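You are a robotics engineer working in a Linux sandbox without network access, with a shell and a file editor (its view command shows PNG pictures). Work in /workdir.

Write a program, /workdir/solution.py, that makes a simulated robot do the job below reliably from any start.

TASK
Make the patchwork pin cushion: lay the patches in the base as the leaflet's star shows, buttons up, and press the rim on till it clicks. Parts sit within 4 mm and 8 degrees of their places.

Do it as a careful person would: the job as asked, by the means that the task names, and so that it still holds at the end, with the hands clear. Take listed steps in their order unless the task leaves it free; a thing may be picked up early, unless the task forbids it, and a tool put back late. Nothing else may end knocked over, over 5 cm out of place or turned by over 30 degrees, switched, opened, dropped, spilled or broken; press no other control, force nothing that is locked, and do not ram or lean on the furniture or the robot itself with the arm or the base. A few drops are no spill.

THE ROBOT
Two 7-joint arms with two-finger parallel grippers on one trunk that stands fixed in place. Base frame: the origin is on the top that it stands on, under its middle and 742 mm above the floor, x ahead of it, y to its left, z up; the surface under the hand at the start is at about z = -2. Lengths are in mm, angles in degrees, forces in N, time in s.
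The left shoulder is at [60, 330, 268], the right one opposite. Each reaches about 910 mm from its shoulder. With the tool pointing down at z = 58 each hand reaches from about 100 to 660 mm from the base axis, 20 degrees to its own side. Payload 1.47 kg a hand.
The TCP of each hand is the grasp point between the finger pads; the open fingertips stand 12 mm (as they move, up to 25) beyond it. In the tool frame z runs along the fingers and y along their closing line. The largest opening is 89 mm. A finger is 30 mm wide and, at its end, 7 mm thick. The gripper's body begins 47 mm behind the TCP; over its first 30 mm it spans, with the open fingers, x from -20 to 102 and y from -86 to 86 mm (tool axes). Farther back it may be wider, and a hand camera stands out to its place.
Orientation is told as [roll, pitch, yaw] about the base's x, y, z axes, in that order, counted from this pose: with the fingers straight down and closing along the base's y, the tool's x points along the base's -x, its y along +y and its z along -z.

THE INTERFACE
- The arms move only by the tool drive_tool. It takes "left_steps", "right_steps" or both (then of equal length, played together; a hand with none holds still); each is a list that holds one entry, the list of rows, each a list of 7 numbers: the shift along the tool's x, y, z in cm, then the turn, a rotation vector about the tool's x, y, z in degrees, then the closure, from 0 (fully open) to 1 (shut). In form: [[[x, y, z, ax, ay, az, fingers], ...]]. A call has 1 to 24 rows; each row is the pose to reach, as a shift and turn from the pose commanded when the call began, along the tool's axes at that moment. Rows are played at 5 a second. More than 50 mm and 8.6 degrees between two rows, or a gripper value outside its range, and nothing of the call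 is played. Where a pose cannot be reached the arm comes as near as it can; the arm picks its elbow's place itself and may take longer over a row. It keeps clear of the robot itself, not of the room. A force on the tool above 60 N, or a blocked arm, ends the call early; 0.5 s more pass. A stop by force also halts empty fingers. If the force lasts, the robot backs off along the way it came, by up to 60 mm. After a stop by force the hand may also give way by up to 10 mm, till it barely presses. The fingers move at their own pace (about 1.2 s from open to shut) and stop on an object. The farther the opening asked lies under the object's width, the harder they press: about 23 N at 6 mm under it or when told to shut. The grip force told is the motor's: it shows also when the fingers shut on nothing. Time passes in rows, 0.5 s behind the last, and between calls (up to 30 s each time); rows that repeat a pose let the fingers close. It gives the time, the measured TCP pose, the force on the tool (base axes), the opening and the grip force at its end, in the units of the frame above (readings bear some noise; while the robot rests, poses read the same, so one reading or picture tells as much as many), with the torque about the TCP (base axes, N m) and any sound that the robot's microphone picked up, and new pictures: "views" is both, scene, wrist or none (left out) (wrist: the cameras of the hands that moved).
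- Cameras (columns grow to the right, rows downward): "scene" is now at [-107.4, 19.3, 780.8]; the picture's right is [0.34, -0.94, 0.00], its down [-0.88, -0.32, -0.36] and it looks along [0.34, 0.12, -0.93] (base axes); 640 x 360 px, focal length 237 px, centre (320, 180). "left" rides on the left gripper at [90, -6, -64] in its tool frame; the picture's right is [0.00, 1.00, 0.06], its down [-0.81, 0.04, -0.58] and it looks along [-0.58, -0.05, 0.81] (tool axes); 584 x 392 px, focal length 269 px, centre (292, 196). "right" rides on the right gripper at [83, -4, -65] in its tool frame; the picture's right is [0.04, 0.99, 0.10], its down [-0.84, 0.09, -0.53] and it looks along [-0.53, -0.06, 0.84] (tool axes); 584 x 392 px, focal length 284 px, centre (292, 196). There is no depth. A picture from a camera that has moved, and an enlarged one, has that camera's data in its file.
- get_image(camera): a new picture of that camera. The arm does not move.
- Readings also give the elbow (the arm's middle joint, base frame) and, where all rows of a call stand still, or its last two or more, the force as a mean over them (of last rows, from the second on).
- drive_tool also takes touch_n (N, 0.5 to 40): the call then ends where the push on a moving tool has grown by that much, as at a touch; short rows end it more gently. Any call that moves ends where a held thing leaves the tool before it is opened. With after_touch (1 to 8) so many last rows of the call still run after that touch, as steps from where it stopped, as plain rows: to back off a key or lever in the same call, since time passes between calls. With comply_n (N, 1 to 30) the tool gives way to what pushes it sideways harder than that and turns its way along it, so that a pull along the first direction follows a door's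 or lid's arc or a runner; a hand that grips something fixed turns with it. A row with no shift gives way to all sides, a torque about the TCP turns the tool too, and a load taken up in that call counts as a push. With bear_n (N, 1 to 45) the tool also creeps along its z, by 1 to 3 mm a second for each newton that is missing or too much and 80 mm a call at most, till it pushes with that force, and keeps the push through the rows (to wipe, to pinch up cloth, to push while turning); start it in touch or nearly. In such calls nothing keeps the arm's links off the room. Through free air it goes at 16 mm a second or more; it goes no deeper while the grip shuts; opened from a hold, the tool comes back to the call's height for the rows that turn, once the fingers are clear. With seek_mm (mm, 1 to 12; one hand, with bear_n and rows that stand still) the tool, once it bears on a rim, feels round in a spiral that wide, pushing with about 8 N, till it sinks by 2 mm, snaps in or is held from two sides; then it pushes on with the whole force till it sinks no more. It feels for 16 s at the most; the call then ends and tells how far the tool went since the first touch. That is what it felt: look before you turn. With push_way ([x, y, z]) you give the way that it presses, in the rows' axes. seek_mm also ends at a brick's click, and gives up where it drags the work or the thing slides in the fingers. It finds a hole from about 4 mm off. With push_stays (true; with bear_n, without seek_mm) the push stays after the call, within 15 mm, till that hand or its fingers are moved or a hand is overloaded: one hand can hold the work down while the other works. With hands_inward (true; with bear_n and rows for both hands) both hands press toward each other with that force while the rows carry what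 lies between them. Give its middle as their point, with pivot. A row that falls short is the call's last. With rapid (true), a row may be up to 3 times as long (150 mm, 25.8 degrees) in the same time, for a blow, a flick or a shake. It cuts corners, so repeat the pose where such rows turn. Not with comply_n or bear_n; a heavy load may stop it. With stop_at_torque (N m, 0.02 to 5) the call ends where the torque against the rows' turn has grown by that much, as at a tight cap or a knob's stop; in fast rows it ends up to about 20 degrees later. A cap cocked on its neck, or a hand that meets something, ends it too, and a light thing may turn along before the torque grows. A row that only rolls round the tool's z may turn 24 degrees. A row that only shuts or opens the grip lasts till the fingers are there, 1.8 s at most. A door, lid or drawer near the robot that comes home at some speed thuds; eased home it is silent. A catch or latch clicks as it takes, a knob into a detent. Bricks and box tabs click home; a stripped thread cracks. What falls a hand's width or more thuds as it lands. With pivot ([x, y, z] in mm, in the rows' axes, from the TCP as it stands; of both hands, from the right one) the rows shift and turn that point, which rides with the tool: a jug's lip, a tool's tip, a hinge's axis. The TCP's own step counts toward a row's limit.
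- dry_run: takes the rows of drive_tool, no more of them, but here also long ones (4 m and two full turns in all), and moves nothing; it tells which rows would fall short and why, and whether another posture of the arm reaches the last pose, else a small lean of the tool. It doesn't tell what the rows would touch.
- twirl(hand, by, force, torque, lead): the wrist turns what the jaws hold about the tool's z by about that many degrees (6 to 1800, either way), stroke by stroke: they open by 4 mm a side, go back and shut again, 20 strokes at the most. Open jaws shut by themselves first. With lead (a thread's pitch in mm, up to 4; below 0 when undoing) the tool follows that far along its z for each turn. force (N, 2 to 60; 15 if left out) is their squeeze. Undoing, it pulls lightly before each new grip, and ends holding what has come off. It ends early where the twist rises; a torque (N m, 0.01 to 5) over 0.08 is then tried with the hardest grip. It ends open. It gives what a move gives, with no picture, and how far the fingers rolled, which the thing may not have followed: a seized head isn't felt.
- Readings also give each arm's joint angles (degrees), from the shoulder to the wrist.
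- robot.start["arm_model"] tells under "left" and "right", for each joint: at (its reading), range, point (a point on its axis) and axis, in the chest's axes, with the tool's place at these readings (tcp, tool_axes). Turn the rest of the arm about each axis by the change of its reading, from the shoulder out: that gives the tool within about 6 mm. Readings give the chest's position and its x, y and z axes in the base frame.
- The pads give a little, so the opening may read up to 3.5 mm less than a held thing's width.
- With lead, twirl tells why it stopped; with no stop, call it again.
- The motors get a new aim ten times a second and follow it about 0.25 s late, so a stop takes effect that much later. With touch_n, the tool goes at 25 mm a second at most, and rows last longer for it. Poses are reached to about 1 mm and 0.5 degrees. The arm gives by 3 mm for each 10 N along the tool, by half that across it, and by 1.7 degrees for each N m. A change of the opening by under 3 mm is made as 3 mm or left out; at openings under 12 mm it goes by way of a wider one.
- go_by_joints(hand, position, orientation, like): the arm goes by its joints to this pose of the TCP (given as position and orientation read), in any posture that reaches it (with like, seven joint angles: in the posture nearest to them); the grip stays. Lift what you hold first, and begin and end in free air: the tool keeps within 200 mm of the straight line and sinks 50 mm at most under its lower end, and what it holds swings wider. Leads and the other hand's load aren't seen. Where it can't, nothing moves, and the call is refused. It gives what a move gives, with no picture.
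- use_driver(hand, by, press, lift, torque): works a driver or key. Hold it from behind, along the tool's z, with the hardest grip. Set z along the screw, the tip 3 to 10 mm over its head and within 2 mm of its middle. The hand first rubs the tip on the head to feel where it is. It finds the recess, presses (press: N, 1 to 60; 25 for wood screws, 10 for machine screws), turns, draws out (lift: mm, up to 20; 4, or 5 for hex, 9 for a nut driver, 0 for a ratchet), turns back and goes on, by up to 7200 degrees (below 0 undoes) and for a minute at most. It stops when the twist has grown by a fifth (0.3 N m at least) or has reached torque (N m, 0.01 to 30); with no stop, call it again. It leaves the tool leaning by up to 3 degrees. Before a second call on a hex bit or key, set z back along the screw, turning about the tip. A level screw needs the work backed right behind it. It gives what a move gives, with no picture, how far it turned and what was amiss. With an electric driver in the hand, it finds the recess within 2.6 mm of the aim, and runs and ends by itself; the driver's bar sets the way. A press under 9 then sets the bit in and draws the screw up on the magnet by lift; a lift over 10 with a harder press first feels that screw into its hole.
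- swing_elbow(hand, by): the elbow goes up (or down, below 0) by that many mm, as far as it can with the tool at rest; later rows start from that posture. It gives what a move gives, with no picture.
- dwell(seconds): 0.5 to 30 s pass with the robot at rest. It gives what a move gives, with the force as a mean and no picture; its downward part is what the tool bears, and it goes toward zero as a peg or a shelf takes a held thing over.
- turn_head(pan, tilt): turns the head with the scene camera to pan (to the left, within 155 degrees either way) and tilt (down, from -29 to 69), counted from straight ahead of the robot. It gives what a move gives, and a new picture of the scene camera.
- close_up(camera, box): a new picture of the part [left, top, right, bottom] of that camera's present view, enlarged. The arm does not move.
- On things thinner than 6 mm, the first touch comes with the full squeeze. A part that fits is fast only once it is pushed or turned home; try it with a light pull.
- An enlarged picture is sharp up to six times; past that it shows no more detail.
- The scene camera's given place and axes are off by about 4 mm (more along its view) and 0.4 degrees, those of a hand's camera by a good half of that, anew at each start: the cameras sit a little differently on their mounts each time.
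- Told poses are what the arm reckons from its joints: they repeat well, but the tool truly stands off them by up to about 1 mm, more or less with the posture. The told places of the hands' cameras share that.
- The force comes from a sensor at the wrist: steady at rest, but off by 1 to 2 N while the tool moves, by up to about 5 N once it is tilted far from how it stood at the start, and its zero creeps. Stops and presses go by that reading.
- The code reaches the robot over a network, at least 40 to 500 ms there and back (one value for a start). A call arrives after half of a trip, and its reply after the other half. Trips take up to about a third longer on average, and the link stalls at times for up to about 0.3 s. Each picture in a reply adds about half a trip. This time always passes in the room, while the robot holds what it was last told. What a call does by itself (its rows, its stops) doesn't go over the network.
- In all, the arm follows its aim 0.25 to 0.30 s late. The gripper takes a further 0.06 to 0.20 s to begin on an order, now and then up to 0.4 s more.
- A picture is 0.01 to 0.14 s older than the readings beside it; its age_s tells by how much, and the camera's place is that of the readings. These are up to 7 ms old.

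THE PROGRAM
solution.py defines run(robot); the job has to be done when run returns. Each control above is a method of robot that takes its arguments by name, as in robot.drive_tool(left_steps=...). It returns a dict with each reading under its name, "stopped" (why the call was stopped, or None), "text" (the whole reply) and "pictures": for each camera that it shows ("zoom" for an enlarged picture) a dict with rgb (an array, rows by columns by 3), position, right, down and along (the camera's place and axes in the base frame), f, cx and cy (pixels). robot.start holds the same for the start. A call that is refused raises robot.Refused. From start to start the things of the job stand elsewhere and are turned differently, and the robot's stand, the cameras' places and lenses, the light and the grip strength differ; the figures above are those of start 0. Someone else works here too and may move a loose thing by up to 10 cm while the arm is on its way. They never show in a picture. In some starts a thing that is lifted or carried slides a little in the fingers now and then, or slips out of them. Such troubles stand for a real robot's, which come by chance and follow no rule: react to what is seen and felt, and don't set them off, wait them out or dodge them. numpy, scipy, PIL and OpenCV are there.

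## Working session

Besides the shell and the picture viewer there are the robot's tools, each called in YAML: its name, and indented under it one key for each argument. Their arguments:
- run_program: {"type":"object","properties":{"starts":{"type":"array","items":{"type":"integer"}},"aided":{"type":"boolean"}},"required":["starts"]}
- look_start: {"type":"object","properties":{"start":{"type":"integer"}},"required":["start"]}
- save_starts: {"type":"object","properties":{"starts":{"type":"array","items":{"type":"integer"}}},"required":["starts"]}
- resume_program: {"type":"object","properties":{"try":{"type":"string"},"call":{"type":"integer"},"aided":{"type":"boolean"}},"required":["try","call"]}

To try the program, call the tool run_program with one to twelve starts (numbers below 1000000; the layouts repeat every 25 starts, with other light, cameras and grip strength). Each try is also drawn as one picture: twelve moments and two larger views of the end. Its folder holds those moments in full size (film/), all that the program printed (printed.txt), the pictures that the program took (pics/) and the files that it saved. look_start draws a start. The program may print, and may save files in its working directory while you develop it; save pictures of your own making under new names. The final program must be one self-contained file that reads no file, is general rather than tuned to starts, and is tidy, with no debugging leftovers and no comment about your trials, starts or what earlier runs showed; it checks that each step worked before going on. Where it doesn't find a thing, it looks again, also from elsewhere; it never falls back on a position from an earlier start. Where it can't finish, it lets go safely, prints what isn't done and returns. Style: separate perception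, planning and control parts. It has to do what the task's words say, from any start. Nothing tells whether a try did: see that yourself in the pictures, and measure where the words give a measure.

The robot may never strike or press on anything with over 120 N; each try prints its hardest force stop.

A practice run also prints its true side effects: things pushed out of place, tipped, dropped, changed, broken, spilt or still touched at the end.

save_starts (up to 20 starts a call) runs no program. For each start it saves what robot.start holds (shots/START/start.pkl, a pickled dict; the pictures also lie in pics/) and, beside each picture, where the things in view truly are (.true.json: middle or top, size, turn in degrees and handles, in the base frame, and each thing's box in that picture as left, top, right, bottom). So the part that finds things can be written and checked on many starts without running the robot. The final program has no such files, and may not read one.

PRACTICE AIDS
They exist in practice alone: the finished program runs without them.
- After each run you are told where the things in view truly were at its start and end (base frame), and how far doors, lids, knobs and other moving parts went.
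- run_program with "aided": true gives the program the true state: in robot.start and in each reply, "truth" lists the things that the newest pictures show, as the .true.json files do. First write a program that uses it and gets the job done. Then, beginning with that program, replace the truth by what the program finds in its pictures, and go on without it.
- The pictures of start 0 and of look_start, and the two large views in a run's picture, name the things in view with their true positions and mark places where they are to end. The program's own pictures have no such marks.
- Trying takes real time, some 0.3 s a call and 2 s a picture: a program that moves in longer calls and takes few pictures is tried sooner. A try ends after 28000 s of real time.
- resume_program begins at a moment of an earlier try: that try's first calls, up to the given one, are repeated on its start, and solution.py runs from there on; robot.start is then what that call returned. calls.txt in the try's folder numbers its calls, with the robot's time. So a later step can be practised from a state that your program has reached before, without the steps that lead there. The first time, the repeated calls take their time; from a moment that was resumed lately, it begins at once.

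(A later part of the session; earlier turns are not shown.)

```bash
cd /workdir && cat src/00_head* src/10_geom* src/12_solid* src/15_parts* src/17_robot*
```

```text
"""Makes the patchwork pin cushion: lays thirteen patches as a star and presses the rim on.

Lengths are in mm, angles in degrees, places in the robot's base frame.
"""
import itertools
from dataclasses import dataclass, field, replace

import cv2
import numpy as np
from scipy import ndimage
from scipy.spatial import ConvexHull
from scipy.spatial.distance import cdist
from scipy.spatial.transform import Rotation


# ---------------------------------------------------------------------------------------------
# Geometry
# ---------------------------------------------------------------------------------------------

HANDS = ("left", "right")
UP = np.array([0.0, 0.0, 1.0])
TOOL_DOWN = np.diag([-1.0, 1.0, -1.0])


def turn(axis, degrees):
    """Rotation matrices about a base axis (0, 1 or 2) for one angle or an array of angles."""
    a = np.radians(degrees)
    i, j = (axis + 1) % 3, (axis + 2) % 3
    m = np.zeros(np.shape(a) + (3, 3))
    m[..., axis, axis] = 1.0
    m[..., i, i] = m[..., j, j] = np.cos(a)
    m[..., j, i], m[..., i, j] = np.sin(a), -np.sin(a)
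    return m


def from_rotvec(degrees):
    return Rotation.from_rotvec(degrees, degrees=True).as_matrix()


def to_rotvec(matrix):
    return Rotation.from_matrix(matrix).as_rotvec(degrees=True)


def wrap(degrees, period=360.0):
    return (degrees + period / 2) % period - period / 2


def heading(vector):
    return float(np.degrees(np.arctan2(vector[1], vector[0])))


def direction(degrees):
    return turn(2, degrees)[..., 0]


def length(vectors):
    return np.linalg.norm(vectors, axis=-1)


def unit(vectors):
    return vectors / np.maximum(length(vectors), 1e-9)[..., None]


def apart(a, b):
    """Level distance between two places."""
    return length(np.asarray(a)[..., :2] - np.asarray(b)[..., :2])


def at_height(places, z):
    """The given places (two or three coordinates each) at the height z."""
    flat = np.asarray(places, float)[..., :2]
    return np.concatenate([flat, np.broadcast_to(z, flat.shape[:-1])[..., None]], axis=-1)


@dataclass(frozen=True, eq=False)
class Pose:
    """A place p and axes R (as columns)."""
    p: np.ndarray
    R: np.ndarray

    @staticmethod
    def flat(place, yaw):
        return Pose(np.array(place, float), turn(2, yaw))

    @staticmethod
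    def tool(place, yaw, pitch=0.0):
        """A tool pose with a level closing line; a positive pitch raises the camera's side."""
        return Pose(np.array(place, float), turn(2, yaw) @ turn(1, pitch) @ TOOL_DOWN)

    def __matmul__(self, other):
        return Pose(self.p + self.R @ other.p, self.R @ other.R)

    def inverse(self):
        return Pose(-self.R.T @ self.p, self.R.T)

    def out(self, points):
        """Points of this frame in the frame around it."""
        return np.asarray(points, float) @ self.R.T + self.p

    def into(self, points):
        return (np.asarray(points, float) - self.p) @ self.R

    def moved(self, shift):
        return Pose(self.p + shift, self.R)

    def raised(self, by):
        return self.moved(by * UP)

    def backed(self, by):
        """Drawn back along its own z."""
        return self.moved(-by * self.R[:, 2])

    def spun(self, degrees):
        """Turned about its own z."""
        return Pose(self.p, self.R @ turn(2, degrees))

    def towards(self, other, share):
        swing = to_rotvec(self.R.T @ other.R)
        return Pose(self.p + share * (other.p - self.p), self.R @ from_rotvec(share * swing))

    def gap(self, other):
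        """Distance and angle to another pose."""
        return float(length(other.p - self.p)), float(length(to_rotvec(self.R.T @ other.R)))

    @property
    def yaw(self):
        return wrap(heading(self.R[:, 1]) - 90.0)

    @property
    def tilt(self):
        return float(np.degrees(np.arccos(np.clip(self.R[2, 2], -1, 1))))



@dataclass(frozen=True, eq=False)
class Solid:
    """A convex body: the points x with normals @ x <= reach."""
    normals: np.ndarray
    reach: np.ndarray

    @staticmethod
    def around(points):
        planes = np.unique(ConvexHull(points).equations.round(5), axis=0)
        return Solid(planes[:, :3], -planes[:, 3])

    @staticmethod
    def box(xs, ys, zs):
        return Solid(np.vstack([np.eye(3), -np.eye(3)]),
                     np.array([max(xs), max(ys), max(zs), -min(xs), -min(ys), -min(zs)], float))

    def placed(self, pose):
        normals = self.normals @ pose.R.T
        return Solid(normals, self.reach + normals @ pose.p)

    def grown(self, by):
        return Solid(self.normals, self.reach + by)

    def holds(self, points):
        return (points @ self.normals.T <= self.reach).all(axis=-1)

    def hides(self, points, eye):
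        """Which points have this body between them and the eye."""
        slack = self.reach - eye @ self.normals.T
        rate = (points - eye) @ self.normals.T
        rate = np.where(np.abs(rate) < 1e-9, 1e-9, rate)
        share = slack / rate
        enters = np.where(rate < 0, share, 0.0).max(axis=-1)
        leaves = np.where(rate > 0, share, 1.0).min(axis=-1)
        return enters < leaves


@dataclass(frozen=True, eq=False)
class Balls:
    """A body made of spheres."""
    middles: np.ndarray
    radii: np.ndarray

    def hides(self, points, eye):
        rays, offsets = points - eye, self.middles - eye
        along = unit(rays) @ offsets.T
        nearest = np.clip(along, 0.0, length(rays)[..., None])
        return (length(offsets) ** 2 + nearest * (nearest - 2 * along) < self.radii ** 2).any(-1)

    def distance(self, points):
        gaps = cdist(points.reshape(-1, 3), self.middles) - self.radii
        return gaps.min(axis=1).reshape(points.shape[:-1])


@dataclass(frozen=True, eq=False)
class Block:
    """A box given by the pose of its middle and its half sizes."""
    pose: Pose
    half: tuple

    def distance(self, points):
        return length(np.maximum(np.abs(self.pose.into(points)) - self.half, 0.0))

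    def hides(self, points, eye):
        return Solid.box(*((-h, h) for h in self.half)).placed(self.pose).hides(points, eye)


def hidden(points, eye, bodies):
    covered = np.zeros(np.shape(points - eye)[:-1], bool)
    for body in bodies:
        covered |= body.hides(points, eye)
    return covered


def cut_line(a, b, pitch, trim=0.0):
    """A line as an array (n, 2, 3) of short pieces, leaving out `trim` at both ends."""
    a, b = np.asarray(a, float), np.asarray(b, float)
    inset = trim * unit(b - a)
    count = max(1, round((length(b - a) - 2 * trim) / pitch))
    stops = np.linspace(a + inset, b - inset, count + 1)
    return np.stack([stops[:-1], stops[1:]], axis=1)


def cut_loop(corners, z, pitch, trim=0.0):
    """The sides of a level polygon as short pieces; sides too short to trim are left out."""
    corners = at_height(corners, z)
    sides = zip(corners, np.roll(corners, -1, axis=0))
    return np.concatenate([cut_line(a, b, pitch, trim) for a, b in sides if length(b - a) > 4 * trim])


# ---------------------------------------------------------------------------------------------
# The kit
# ---------------------------------------------------------------------------------------------

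BOARD = 8.0         # thickness of the project board
PATCH_TOP = 14.0    # heights over a part's own underside
BUTTON_TOP = 26.0
BASE_FLOOR = 10.0
WALL_TOP = 22.0
RIM_TOP = 20.0
RIM_SEAT = 10.0     # the seated rim's underside over the base's
BUTTON_WIDTH = 14.0
BAR_WIDTH = 21.5    # of the rim's four bars
BAR_MIDDLE = 80.0


@dataclass(frozen=True, eq=False)
class Shape:
    """The look of a part in its own frame, whose origin is on its underside."""
    edges: np.ndarray        # short pieces (n, 2, 3) of its edges
    bulk: tuple              # the solids that it is made of
    period: float = 360.0    # the turn after which it looks the same
    plan: np.ndarray = None  # longer pieces of its level top outline
    face: np.ndarray = None  # points that show its colour

    def outline(self, eye):
        return self.edges[~hidden(self.edges.mean(axis=1), eye, self.bulk)]

    def only(self, chosen):
        return replace(self, edges=self.edges[chosen])

    def alike(self, pose, model):
        """Of the poses that look the same as `pose`, the one turned most like the model."""
        spin = wrap(model.yaw - pose.yaw)
        return pose.spun(spin - wrap(spin, self.period))

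    @property
    def radius(self):
        return float(length(self.edges[..., :2]).max())

    @property
    def core(self):
        """A radius that lies wholly inside the outline."""
        return 0.5 * self.radius * (0.75 if self.period > 90.0 else 1.3)


def square(half):
    return half * np.array([[1.0, 1.0], [-1.0, 1.0], [-1.0, -1.0], [1.0, -1.0]])


def circle(radius, count=12):
    return radius * direction(np.arange(count) * 360.0 / count)[:, :2]


def frame_bars(inner, outer, heights):
    bar = Solid.box((inner, outer), (-outer, outer), heights).grown(-0.3)
    return tuple(bar.placed(Pose.flat(np.zeros(3), yaw)) for yaw in (0, 90, 180, 270))


def patch_shape(corners, period):
    """A padded prism with its button over the origin."""
    button = circle(BUTTON_WIDTH / 2 * 1.02)
    edges = [cut_loop(corners, 12.0, 6.5, 1.5), cut_loop(corners, 2.4, 6.5, 1.5),
             cut_loop(button, 23.4, 9.0), cut_loop(circle(4.7, 8), BUTTON_TOP, 9.0)]
    body = Solid.around(np.concatenate([at_height(0.99 * corners, z) for z in (0.0, 11.9)]))
    knob = Solid.around(np.concatenate([at_height(button, z) for z in (12.0, 23.2)]))
    face = cut_loop(0.8 * corners, PATCH_TOP, 3.0)[:, 0]
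    return Shape(np.concatenate(edges), (body, knob), period, cut_loop(corners, 12.0, 18.0, 2.0), face)


def base_shape():
    loops = ((90.5, 9.3), (82.5, 21.8), (73.0, 21.8), (73.0, BASE_FLOOR))
    edges = np.concatenate([cut_loop(square(half), z, 20.0, 4.0) for half, z in loops])
    plan = np.concatenate([cut_loop(square(half), 18.0, 28.0, 4.0) for half in (90.0, 73.0)])
    return Shape(edges, frame_bars(73.0, 82.5, (0.0, 21.8)), 90.0, plan,
                 cut_loop(square(78.0), WALL_TOP, 10.0)[:, 0])


def rim_shape():
    loops = ((90.5, 19.7), (69.3, 19.7))
    edges = np.concatenate([cut_loop(square(half), z, 16.0, 3.0) for half, z in loops])
    plan = np.concatenate([cut_loop(square(half), 18.0, 28.0, 4.0) for half, _ in loops])
    bulk = frame_bars(69.3, 90.5, (12.0, 19.7)) + frame_bars(83.0, 90.5, (0.0, 19.7))
    return Shape(edges, bulk, 90.0, plan, cut_loop(square(BAR_MIDDLE), RIM_TOP, 10.0)[:, 0])


def leaflet_shape():
    """A sheet that faces -y and leans on two ribs over a foot plate."""
    sheet = np.array([[-210, -95, 4], [210, -95, 4], [210, 57, 264], [-210, 57, 264]], float)
    lines = list(zip(sheet, np.roll(sheet, -1, axis=0))) + [((-210, 96, 2), (210, 96, 2))]
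    for side in (-1, 1):
        lines += [((210 * side, -95, 2), (210 * side, 96, 2)),
                  ((124 * side, 89, 3), (124 * side, 27, 210))]
    edges = np.concatenate([cut_line(a, b, 50.0, 5.0) for a, b in lines])
    slab = Solid.around(np.concatenate([sheet + 2 * UP, sheet - 2 * UP])).grown(-0.5)
    return Shape(edges, (slab,))


SQUARE = patch_shape(np.concatenate([[[23.6, -21.1], [23.6, 21.1]] @ turn(2, yaw)[:2, :2].T
                                     for yaw in (0, 90, 180, 270)]), 90.0)
# A triangle's x points from its button to its long side.
TRIANGLE = patch_shape(np.array([[13.5, -27.5], [13.5, 27.5], [10.7, 30.3], [-18.0, 1.6],
                                 [-18.0, -1.6], [10.7, -30.3]]), 360.0)
SHAPES = {"blue": SQUARE, "yellow": SQUARE, "red": TRIANGLE, "cream": TRIANGLE,
          "base": base_shape(), "rim": rim_shape(), "leaflet": leaflet_shape()}


# Laid among others, a patch shows only its top.
LAID = {kind: shape.only(shape.edges[:, 0, 2] > 10.0) for kind, shape in SHAPES.items()}


@dataclass(frozen=True, eq=False)
class Place:
    """A part's place in the base's frame.

    The part is let down where it has most room and then slid out of the way of the next ones.
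    """
    home: Pose
    entry: np.ndarray  # shifts from home
    snug: np.ndarray


def places(count, home, yaw=0.0, entry=(0.0, 0.0), snug=(0.0, 0.0), z=BASE_FLOOR):
    """A place and its copies round the base's middle."""
    quarters = [Pose.flat(np.zeros(3), 90.0 * i) for i in range(count)]
    return [Place(quarter @ Pose.flat((*home, z), yaw), *quarter.out(at_height([entry, snug], 0.0)))
            for quarter in quarters]


# The leaflet's star, in the leaflet's order.
STAR = {"blue": places(4, (48.0, 48.0), 0.0, (-3.0, -3.0), (1.0, 1.0)),
        "red": places(4, (-9.9, 38.1), 45.0, (1.6, 1.9), (-0.9, -4.4)),
        "cream": places(4, (9.9, 57.9), 225.0, (-1.0, -1.4), (1.2, 1.0)),
        "yellow": places(1, (0.0, 0.0))}
PLACES = {**STAR, "rim": places(1, (0.0, 0.0), z=RIM_SEAT + 1.0)}
KIT = {"base": 1, **{kind: len(its_places) for kind, its_places in PLACES.items()}}
MIDDLE_GAP = 25.4  # how far from the middle the red triangles must lie to let the last patch in


def name(kind):
    return f"a {kind} patch" if kind in STAR else f"the {kind}"


@dataclass(eq=False)
class Part:
    """A part as last seen; it has a place once it lies in the cushion."""
    kind: str
    pose: Pose
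    score: float = 1.0
    place: Place = None

    @property
    def shape(self):
        return SHAPES[self.kind]

    @property
    def name(self):
        return name(self.kind)

    def bulk(self):
        return [solid.placed(self.pose).grown(1.0) for solid in self.shape.bulk]


# ---------------------------------------------------------------------------------------------
# The robot's own measures
# ---------------------------------------------------------------------------------------------

WIDEST = 88.7
FINGER_TIP = 25.2  # how far the nearly shut fingers stand beyond the TCP
OPEN_TIP = 12.0
FINGER_HALF = 15.0
FINGER_THICKNESS = 7.0
HAND_CAMERA = np.array([86.0, -5.0, -65.0])
CLEAR_SIGHT = np.array([-0.38, 0.0, 0.925])  # a hand camera's line of sight past the fingers
POST = (Balls(np.array([[0.0, 0.0, 10.0]]), np.array([54.0])),
        Block(Pose.flat((-20, 0, 90), 0), (102, 28, 22)),
        Block(Pose.flat((-100, 0, 130), 0), (40, 38, 35)),
        Block(Pose(np.array([-92.0, 0.0, 420.0]), turn(1, -12.7)), (22, 20, 350)))
HEAD = Block(Pose.flat((-140, 0, 780), 0), (80, 80, 70))


def finger_end(opening):
    """How far the fingers are seen to stand beyond the TCP; they swing on 55 mm links."""
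    return np.sqrt(55.0 ** 2 - ((opening - 17.0) / 2) ** 2) - 32.03


def finger_shape(opening):
    """The fingers' outline as their own camera sees it, in the tool's frame."""
    lines = (((16.0, 7.27, -1.0), (16.0, 7.27, -15.0), 5.0), ((16.0, 3.0, 0.0), (16.0, 6.5, 0.0), 1.8),
             ((11.0, 0.0, 0.5), (-11.0, 0.0, 0.5), 7.0), ((-13.8, 0.0, -3.5), (-13.8, 0.0, -27.5), 8.0),
             ((11.0, 12.06, -20.0), (11.0, 12.06, -34.0), 7.0))
    one = np.concatenate([cut_line(*line) for line in lines]) + [0.0, opening / 2, finger_end(opening)]
    return Shape(np.concatenate([one, one * [1, -1, 1]]), ())


def finger_bulk(tool, opening):
    """Solids round the fingers and their links."""
    profiles = (((-0.5, 1.0), (8.0, 1.0), (8.0, -45.0), (-0.5, -45.0)),
                ((0.0, -17.0), (13.0, -17.0), (17.0, -48.0), (0.0, -48.0)),
                ((0.0, -45.0), (17.0, -45.0), (55.0, -85.0), (0.0, -85.0)))
    return [Solid.around(tool.out([(x, side * (opening / 2 + y), finger_end(opening) + z)
                                   for x in (-15.5, 16.5) for y, z in profile]))
            for profile in profiles for side in (-1, 1)]
```

```bash
cd /workdir && cat src/20_view* src/22_fit* src/24_find* src/30_scene*
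```

```text
# ---------------------------------------------------------------------------------------------
# Perception
# ---------------------------------------------------------------------------------------------

@dataclass(frozen=True, eq=False)
class View:
    """A picture, its camera, and the bodies known to stand in its way."""
    rgb: np.ndarray
    camera: Pose
    f: float
    centre: np.ndarray
    blockers: tuple = ()

    @staticmethod
    def of(picture):
        axes = np.column_stack([picture[name] for name in ("right", "down", "along")])
        return View(np.asarray(picture["rgb"], np.float32),
                    Pose(np.asarray(picture["position"], float), axes),
                    float(picture["f"]), np.array([picture["cx"], picture["cy"]], float))

    @property
    def size(self):
        return np.array(self.rgb.shape[1::-1], float)

    def behind(self, bodies):
        return replace(self, blockers=self.blockers + tuple(bodies))

    def project(self, points):
        local = self.camera.into(points)
        return self.centre + self.f * local[..., :2] / np.maximum(local[..., 2:], 1.0)

    def shows(self, points):
        pixels = self.project(points)
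        inside = ((pixels > 2.0) & (pixels < self.size - 2.0)).all(axis=-1)
        return inside & ~hidden(points, self.camera.p, self.blockers)

    def pixel_size(self, points):
        return np.maximum(self.camera.into(points)[..., 2], 1.0) / self.f

    def sample(self, pixels):
        grid = np.clip(pixels - 0.5, -1e4, 1e4).astype(np.float32).reshape(len(pixels), -1, 2)
        colours = cv2.remap(self.rgb, grid, None, cv2.INTER_LINEAR, borderMode=cv2.BORDER_REPLICATE)
        return colours.reshape(pixels.shape[:-1] + (3,))

    def colour(self, points):
        """The usual colour at those of the points that are in sight."""
        shown = points[self.shows(points)]
        return np.median(self.sample(self.project(shown)), axis=0) if len(shown) else np.zeros(3)

    def box(self, points):
        """The part of the picture that holds these points."""
        pixels = self.project(points).reshape(-1, 2)
        low = np.clip(np.floor(pixels.min(axis=0)), 0, self.size - 40)
        high = np.clip(np.ceil(pixels.max(axis=0)), low + 40, self.size)
        return [int(v) for v in (*low, *high)]


class EdgeScan:
    """How strong an edge the picture has at each distance beside some pieces of line."""

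    def __init__(self, view, pieces, reach):
        self.view, self.middles = view, pieces.mean(axis=1)
        self.scale = view.pixel_size(self.middles)
        ends = view.project(pieces)
        along = unit(ends[:, 1] - ends[:, 0])
        self.across = np.stack([along[:, 1], -along[:, 0]], axis=1)
        self.step = float(np.median(self.scale)) / 2
        self.half = int(reach / self.step) + 8
        offsets = np.arange(-self.half, self.half + 1) * self.step / self.scale[:, None]
        spots = np.linspace(ends[:, 0], ends[:, 1], 9, axis=1)
        pixels = spots[:, None] + offsets[:, :, None, None] * self.across[:, None, None]
        ranked = np.sort(view.sample(pixels), axis=2)  # the middle values pass over printed dots
        profile = ranked[:, :, 2:6].mean(axis=2)
        slope = length(ndimage.gaussian_filter1d(profile, 1.8, axis=1, order=1))
        level = ndimage.uniform_filter1d(length(profile), 25, axis=1) + 60.0
        self.slope = slope
        self.strength = slope / (slope + 0.014 * level)

    def shifts(self, motions):
        """How far each piece moves across itself for motions (pieces, k, 3) of its middle."""
        moved = self.view.project(self.middles[:, None] + 0.01 * motions)
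        pixels = (moved - self.view.project(self.middles)[:, None]) / 0.01
        return np.einsum("nki,ni->nk", pixels, self.across) * self.scale[:, None]

    def support(self, offsets, slack):
        """Edge strength within `slack` of the offsets (..., pieces)."""
        size = 2 * int(slack / self.step) + 1
        spread = ndimage.maximum_filter1d(self.strength, size, axis=1)
        spread = ndimage.uniform_filter1d(spread, size, axis=1)
        index = np.clip(np.rint(offsets / self.step).astype(int) + self.half, 0, 2 * self.half)
        return spread[np.arange(len(spread)), index]

    def peaks(self, offsets, slack):
        """Place and strength of the best edge near each offset."""
        s, rows = self.slope, np.arange(len(self.slope))
        places = (np.arange(1, 2 * self.half) - self.half) * self.step
        summit = (s[:, 1:-1] >= s[:, :-2]) & (s[:, 1:-1] > s[:, 2:])
        nearness = np.exp(-0.5 * ((places - offsets[:, None]) / slack) ** 2)
        k = np.argmax(summit * nearness * s[:, 1:-1], axis=1)
        before, top, after = s[rows, k], s[rows, k + 1], s[rows, k + 2]
        fine = np.clip(0.5 * (after - before) / np.maximum(2 * top - before - after, 1e-6), -1, 1)
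        return places[k] + fine * self.step, self.strength[rows, k + 1] * summit[rows, k]


@dataclass(frozen=True, eq=False)
class Fit:
    pose: Pose
    score: float  # mean edge strength along the visible outline, 0 to 1
    seen: float   # the share of the outline that was in sight


def best_motion(scan, shifts, ranges, finest):
    """Coarse-to-fine search for the small motion that puts the most pieces on edges."""
    lever = np.maximum(np.abs(shifts).max(axis=0), 1e-3)
    spans = ranges * lever
    step = max(finest, spans.max() / 6)
    while np.prod(2 * np.floor(spans / step + 0.4) + 1) > 6000:
        step *= 1.2
    counts = np.floor(spans / step + 0.4).astype(int)
    tries = np.array(list(itertools.product(*(range(-n, n + 1) for n in counts)))) * step / lever
    while True:
        merit = scan.support(tries @ shifts.T, 0.6 * step).mean(axis=1)
        merit -= 0.01 * ((tries / np.maximum(ranges, 1e-6)) ** 2).sum(axis=1)
        tries = tries[np.argsort(-merit)[:12]]
        if step <= finest:
            return tries[0]
        step /= 2
        around = itertools.product(*((-1, 0, 1) if span > 0.6 * step else (0,) for span in spans))
        tries = (tries[:, None] + np.array(list(around)) * step / lever).reshape(-1, 6)
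        tries = np.unique(np.clip(tries, -ranges, ranges).round(4), axis=0)


def fit_edges(view, shape, pose, ranges, axes=np.eye(3)):
    """Moves a shape from a pose till its edges lie on the picture's.

    The six ranges bound the shifts along `axes` and the turns about them.
    """
    ranges = np.array(ranges, float)
    firmness = np.diag(1 / np.maximum(ranges / 2, 1e-3) ** 2)
    total, fit = np.zeros(6), Fit(pose, 0.0, 0.0)
    for share in (1.0, 0.25, 0.0):
        pieces = fit.pose.out(shape.outline(fit.pose.into(view.camera.p)))
        clear = view.shows(pieces).all(axis=1)
        pieces = pieces[clear]
        if len(pieces) < 5:
            return Fit(fit.pose, 0.0, 0.0)
        arms = pieces.mean(axis=1) - fit.pose.p
        motions = np.concatenate([np.broadcast_to(axes.T, (len(arms), 3, 3)),
                                  np.radians(np.cross(axes.T, arms[:, None]))], axis=1)
        scan = EdgeScan(view, pieces, 2.0 + share * length(length(motions).max(axis=0) * ranges))
        shifts = scan.shifts(motions)
        noise = max(0.2, scan.step)
        motion = best_motion(scan, shifts, share * ranges, 2 * noise)
        for slack in (3 * noise, 2 * noise, 2 * noise, 1.5 * noise):
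            places, strength = scan.peaks(shifts @ motion, 3 * noise)
            weight = strength / (1 + ((places - shifts @ motion) / slack) ** 2) ** 2 / noise ** 2
            motion = np.linalg.solve(shifts.T @ (weight[:, None] * shifts) + firmness,
                                     shifts.T @ (weight * places) - firmness @ total)
        total += motion
        agreement = np.exp(-0.5 * ((places - shifts @ motion) / (2.5 * noise)) ** 2)
        moved = Pose(fit.pose.p + axes @ motion[:3], from_rotvec(axes @ motion[3:]) @ fit.pose.R)
        fit = Fit(moved, float(np.mean(strength * agreement)), float(clear.mean()))
    return fit


def fit_tilt(view, shape, plain, ranges, axes=np.eye(3)):
    """A freer fit in place of a plain one, where it is clearly better and clearly tilted."""
    free = fit_edges(view, shape, plain.pose, ranges, axes)
    TRACE('plainly', plain, free)
    return free if free.score > plain.score + 0.06 and free.pose.gap(plain.pose)[1] > 6.0 else plain


def fit_on_level(view, shape, pose, z):
    """The fit of a patch that was seen at a pose, given that it truly lies at the height z."""
    ray = pose.raised(PATCH_TOP).p - view.camera.p
    return fit_edges(view, shape, pose.moved(ray * (z - pose.p[2]) / ray[2]), (3, 3, 0, 0, 0, 4))


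EDGE_BINS = 24
LIKELY = 0.68  # the score from which a sighting counts
CERTAIN = 2.0  # the score of a part that a hand has measured
TABLE = ((-160.0, 1040.0), (-720.0, 720.0))  # where on the top parts are looked for


def level_grid(xs, ys, step, z):
    rows, columns = np.meshgrid(np.arange(*xs, step), np.arange(*ys, step), indexing="ij")
    return np.stack([rows, columns, np.full_like(rows, z)], axis=-1)


def edge_maps(image, run):
    """For each of EDGE_BINS directions, how well a straight edge `run` pixels long shows (0 to 1).

    Directions count from the array's first axis towards its second.
    """
    half = int(run / 2) + 3
    rows, columns = np.mgrid[-half:half + 1, -half:half + 1]
    level = cv2.blur(length(image), (2 * half + 1,) * 2) + 60.0
    maps = []
    for c, s, _ in direction(np.arange(EDGE_BINS) * 180.0 / EDGE_BINS):
        along, across = rows * c + columns * s, columns * c - rows * s
        kernel = across * np.exp(-0.6 * across ** 2) * np.clip(run / 2 + 0.5 - np.abs(along), 0, 1)
        maps.append(length(cv2.filter2D(image, -1, kernel / np.abs(kernel).sum())))
    maps = np.array(maps)
    return maps / (maps + 0.015 * level + np.roll(maps, EDGE_BINS // 2, axis=0))


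def edge_bin(vectors):
    angles = np.arctan2(vectors[..., 1], vectors[..., 0])
    return np.rint(angles / np.pi * EDGE_BINS).astype(int) % EDGE_BINS


class PlanView:
    """A view redrawn from above on the level z, with its straight edges."""

    STEP = 1.5

    def __init__(self, view, z, xs, ys):
        self.points = level_grid(xs, ys, self.STEP, z)
        coarse = view.shows(self.points[::3, ::3]).astype(np.uint8)
        self.shown = cv2.resize(coarse, self.points.shape[1::-1]) > 0
        shrink = self.STEP / np.median(view.pixel_size(self.points))
        smooth = replace(view, rgb=cv2.GaussianBlur(view.rgb, (0, 0), np.clip(0.35 * shrink, 0.3, 3)))
        self.rgb = smooth.sample(view.project(self.points))
        maps = np.where(self.shown, edge_maps(self.rgb, 20.0 / self.STEP), np.float32(0.4))
        self.edges = [cv2.blur(cv2.dilate(m, np.ones((3, 3))), (3, 3)) for m in maps]

    def sightings(self, shape, least, most):
        """The poses at which a shape's top outline is best matched."""
        pad = int(shape.radius / self.STEP) + 2
        edges = [np.log(np.pad(m, pad, constant_values=0.4) + 0.01) for m in self.edges]
        rows, columns = self.shown.shape
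        yaws = np.arange(0.0, shape.period, 7.5 if shape.radius < 50 else 2.5)
        merits = np.zeros((len(yaws), rows, columns), np.float32)
        for merit, yaw in zip(merits, yaws):
            pieces = shape.plan @ turn(2, yaw).T
            spots = np.rint(pieces.mean(axis=1) / self.STEP).astype(int) + pad
            for (i, j, _), k in zip(spots, edge_bin(pieces[:, 1] - pieces[:, 0])):
                merit += edges[k][i:i + rows, j:j + columns]
        best = np.exp(merits.max(axis=0) / len(shape.plan)) * self.shown
        peaks = np.argwhere((best > least) & (best == ndimage.maximum_filter(best, 9)))
        peaks = sorted(map(tuple, peaks), key=lambda peak: -best[peak])[:most]
        return [Fit(Pose.flat(self.points[i, j], yaws[merits[:, i, j].argmax()])
                    .raised(-shape.plan[0, 0, 2]), float(best[i, j]), 1.0) for i, j in peaks]


def has_colour(kind, rgb):
    red, green, blue = np.moveaxis(rgb, -1, 0)
    if kind == "blue":
        return (blue > 1.15 * red) & (blue > 1.1 * green)
    if kind == "red":
        return (green < 0.52 * red) & (blue < 0.65 * red)
    if kind == "yellow":
        return (green > 0.58 * red) & (green < 1.05 * red) & (blue < 0.56 * green)
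    if kind == "cream":
        return (green > 0.74 * red) & (green < 1.2 * red) & (blue > 0.62 * green) & (blue < 1.12 * red)
    return (green > 0.45 * red) & (green < 0.88 * red) & (blue < 0.68 * red) & (blue < green)


def colour_share(view, kind, pose):
    """The share of a part's visible face that has the colour of its kind."""
    face = pose.out(SHAPES[kind].face)
    face = face[view.shows(face)]
    return float(has_colour(kind, view.sample(view.project(face))).mean()) if len(face) else 0.0


def rate_patch(view, kind, sighting):
    """A patch of this kind at a sighting, scored by its outline, colour and contrast."""
    shape = SHAPES[kind]
    fit = fit_edges(view, shape, sighting.pose, (4, 4, 0, 0, 0, 6))
    inside = view.colour(fit.pose.out(shape.face))
    around = view.sample(view.project(fit.pose.out(shape.face * [2.2, 2.2, 0.5])))
    contrast = np.minimum(length(around - inside) / (0.15 * length(inside) + 1.0), 1.0).mean()
    score = (0.75 * sighting.score + 0.35 * fit.score) * np.sqrt(contrast * fit.seen)
    score *= min(1.0, colour_share(view, kind, fit.pose) / 0.7)
    if kind == "cream":
        score *= min(1.0, inside[2] / max(np.percentile(around[:, 2], 75), 1.0)) ** 2
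    return Part(kind, fit.pose, float(score))


def rate_frame(view, kind, sighting):
    """The base or the rim at a sighting; wood in the middle speaks for the base."""
    shape = SHAPES[kind]
    fit = fit_edges(view, shape, sighting.pose, (6, 6, 10, 0, 0, 2))
    wood = unit(view.colour(fit.pose.out(shape.face)))
    middle = unit(view.sample(view.project(fit.pose.out(0.5 * shape.face))))
    wooden = (length(middle - wood) < 0.09).mean()
    return Part(kind, fit.pose, float(fit.score * fit.seen + (0.2 if kind == "base" else -0.2) * wooden
                                      + 0.05))


def find_parts(view, kinds, z, area, least=LIKELY):
    """All likely parts of these kinds that lie at about the height z among the points `area`."""
    spans = [(area[:, axis].min() - 30.0, area[:, axis].max() + 30.0) for axis in (0, 1)]
    plan = PlanView(view, z + PATCH_TOP, *spans)
    parts = []
    for kind in kinds:
        rate, most = (rate_patch, 25) if kind in STAR else (rate_frame, 3)
        parts += [rate(view, kind, sighting) for sighting in plan.sightings(SHAPES[kind], 0.55, most)
                  if colour_share(view, kind, sighting.pose) > 0.4]
    return distinct([part for part in parts if part.score > least])


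def overlap(a, b):
    """Whether two sightings can only be one and the same thing."""
    if (a.kind in STAR) != (b.kind in STAR):
        return False
    return apart(a.pose.p, b.pose.p) < a.shape.core + b.shape.core


def distinct(parts):
    kept = []
    for part in sorted(parts, key=lambda part: -part.score):
        if not any(overlap(part, other) for other in kept):
            kept.append(part)
    return kept


def find_leaflet(view, z):
    """The leaflet's best fit in a view of the whole table."""
    shape = SHAPES["leaflet"]
    edges = np.array([cv2.blur(cv2.dilate(m, np.ones((3, 3))), (3, 3)) for m in edge_maps(view.rgb, 15)])
    places = level_grid((100.0, 900.0), (-500.0, 500.0), 10.0, z).reshape(-1, 1, 3)
    pieces, limit = shape.edges[::2], view.size - 1
    tries = []
    for yaw in np.arange(0.0, 360.0, 3.0):
        axes = turn(2, yaw)
        ends = view.project(places[:, :, None] + pieces @ axes.T)
        runs = ends[:, :, 1] - ends[:, :, 0]
        spots = np.clip(ends[:, :, 0] + runs / 2, 0, limit).astype(int)
        found = edges[edge_bin(runs[..., ::-1]), spots[..., 1], spots[..., 0]]
        weights = np.minimum(length(runs), 12.0)
        weights *= ~hidden(pieces.mean(axis=1), (view.camera.p - places) @ axes, shape.bulk)
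        merits = (weights * np.log(found + 0.05)).sum(axis=1) / weights.sum(axis=1)
        tries += [(merits[i], Pose(places[i, 0], axes)) for i in np.argsort(-merits)[:3]]
    tries.sort(key=lambda entry: -entry[0])
    return max((fit_edges(view, shape, pose, (12, 12, 6, 0, 0, 3)) for _, pose in tries[:40]),
               key=lambda fit: fit.score * fit.seen)


WORK_RADIUS = 640.0  # all work lies this near the base
ASKEW, UNSETTLED = "lies off its place", "is not seen to lie flat"


class Scene:
    """What is known of the table, and where parts that are not known are likeliest to be."""

    def __init__(self):
        self.table = -3.0  # the top's height, good to a centimetre till a hand has measured it
        self.leaflet = None
        self.base = None   # the base's pose as a hand last measured it
        self.refuted = []  # sightings that a close look did not bear out
        self.vacated = []  # the parts as they lay before they were taken
        self.parts = []
        self.spots = level_grid(*TABLE, 30.0, 15.0)
        self.chances = np.ones(self.spots.shape[:2])

    def all(self, kind):
        return [part for part in self.parts if part.kind == kind]

    def first(self, kind):
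        return next(iter(self.all(kind)), None)

    def loose(self, kind):
        return [part for part in self.all(kind) if part.place is None]

    def laid(self):
        return [part for part in self.parts if part.place is not None]

    def missing(self):
        return [kind for kind, count in KIT.items() if len(self.all(kind)) < count]

    def free_places(self, kind):
        return [place for place in PLACES[kind] if all(part.place is not place for part in self.parts)]

    def fixtures(self):
        leaflet = [] if self.leaflet is None else Part("leaflet", self.leaflet).bulk()
        return [*POST, *(solid.grown(6.0) for solid in leaflet)]

    def legible(self, view):
        """Which of the spots a view shows well enough to find a patch there."""
        steep = apart(self.spots, view.camera.p) < 1.8 * (view.camera.p[2] - self.table)
        return view.shows(self.spots) & steep

    def take_in(self, view):
        """Adds the missing parts that a view shows; the surest sightings of each kind are kept."""
        legible = self.legible(view)
        if not legible.any():
            return
        found = find_parts(view, KIT, self.table + BOARD / 2, self.spots[legible])
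        for part in found:
            part.score -= 0.08 * sum(overlap(part, other) for other in self.refuted)
        found = [part for part in found if part.score > LIKELY]
        self.chances[ndimage.binary_erosion(legible, np.ones((3, 3)))] *= 0.03
        kept, base = [], self.first("base")
        for part in distinct(self.parts + found):
            near = base is None or apart(part.pose.p, base.pose.p) < WORK_RADIUS
            if near and sum(other.kind == part.kind for other in kept) < KIT[part.kind]:
                kept.append(part)
        self.parts = kept

    def take(self, part):
        """Notes that the spot where a part lay flat on the board or the table is bare now."""
        if part.pose.tilt < 4.0 and part.pose.p[2] < self.base.p[2] + 4.0:
            self.vacated = [former for former in self.vacated if not overlap(former, part)]
            self.vacated.append(Part(part.kind, part.pose))

    def lose(self, part):
        """Forgets a part; it is likely near its last place."""
        self.parts.remove(part)
        self.chances += 3.0 * np.exp(-0.5 * (apart(self.spots, part.pose.p) / 90.0) ** 2)

    def next_spot(self):
        """Where to look next for missing parts: the chances are best near the known ones."""
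        nearest = np.min([apart(self.spots, part.pose.p) for part in self.parts], axis=0)
        odds = ndimage.gaussian_filter(self.chances * np.exp(-nearest / 120.0), 1.5, mode="constant")
        spot = self.spots[np.unravel_index(odds.argmax(), odds.shape)]
        self.chances[apart(self.spots, spot) < 70.0] *= 0.2
        return spot

    def move_base(self, pose):
        """Takes a new measure of the base, and with it of all that lies in it."""
        base = self.first("base")
        pose = base.shape.alike(pose, self.base or pose)
        for part in self.laid():
            part.pose = pose @ self.base.inverse() @ part.pose
        base.pose, base.score = pose, CERTAIN
        self.base, self.table = pose, pose.p[2] - BOARD

    def levels(self, place):
        """The heights at which a patch may lie flat near a place."""
        if np.abs(self.base.into(place)[:2]).max() < 75.0:
            return [self.base.p[2] + BASE_FLOOR]
        return [self.table, self.table + BOARD]

    def measure_loose(self, view, part, area):
        """The best fit of a loose part near the pose at which it is thought to be."""
        if part.kind not in STAR:
            plain = fit_edges(view, part.shape, part.pose, (14, 14, 9, 0, 0, 4))
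            return fit_edges(view, part.shape, plain.pose, (2, 2, 4, 4, 4, 1))
        found = [seen for seen in find_parts(view, [part.kind], part.pose.p[2], area, 0.4)
                 if apart(seen.pose.p, part.pose.p) < 40.0
                 and not any(overlap(seen, other) for other in self.laid() if other.kind == part.kind)]
        fits = [fit_on_level(view, part.shape, seen.pose, z)
                for seen in found[:2] for z in self.levels(seen.pose.p)]
        plain = max(fits, key=lambda fit: fit.score, default=Fit(part.pose, 0.0, 0.0))
        TRACE('levels', *fits)
        return fit_tilt(view, part.shape, plain, (4, 4, 6, 14, 14, 3)) if fits else plain

    def fault(self, view, part, shift):
        """Measures a laid part that is to lie `shift` from its home; tells what is amiss, if any."""
        goal = self.base @ part.place.home.moved(shift)
        view = view.behind(other.bulk()[1] for other in self.laid() if other is not part)
        level = Pose.flat(at_height(part.pose.p, goal.p[2]), part.pose.yaw)
        plain = fit_edges(view, LAID[part.kind], level, (5, 5, 0, 0, 0, 8))
        fit = fit_tilt(view, LAID[part.kind], plain, (3, 3, 7, 15, 15, 3))
        TRACE('laid', part.kind, plain, fit, self.base.into(plain.pose.p) - part.place.home.p, level.inverse() @ plain.pose, colour_share(view, part.kind, plain.pose))
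        part.pose = fit.pose
        if fit.score < 0.3 or colour_share(view, part.kind, fit.pose) < 0.4 or fit.pose.p[2] > goal.p[2] + 2.5:
            return UNSETTLED
        distance, angle = part.shape.alike(plain.pose, goal).gap(goal)
        return ASKEW if distance > 3.3 or angle > 6.0 else None

    def resting_poses(self, part):
        """Poses on bare spots, where a part can be put down for a new grip."""
        others = [other for other in self.parts if other.place is None and other is not part]
        if part.kind not in STAR:
            return [former.pose for former in self.vacated if former.kind == part.kind][-1:]
        spots = [former.pose.p for former in self.vacated if former.kind in STAR
                 and all(apart(former.pose.p, other.pose.p) > other.shape.radius + 38.0 for other in others)]
        return [Pose.flat(spot, yaw) for spot in spots for yaw in np.arange(0.0, 360.0, 45.0)]
```

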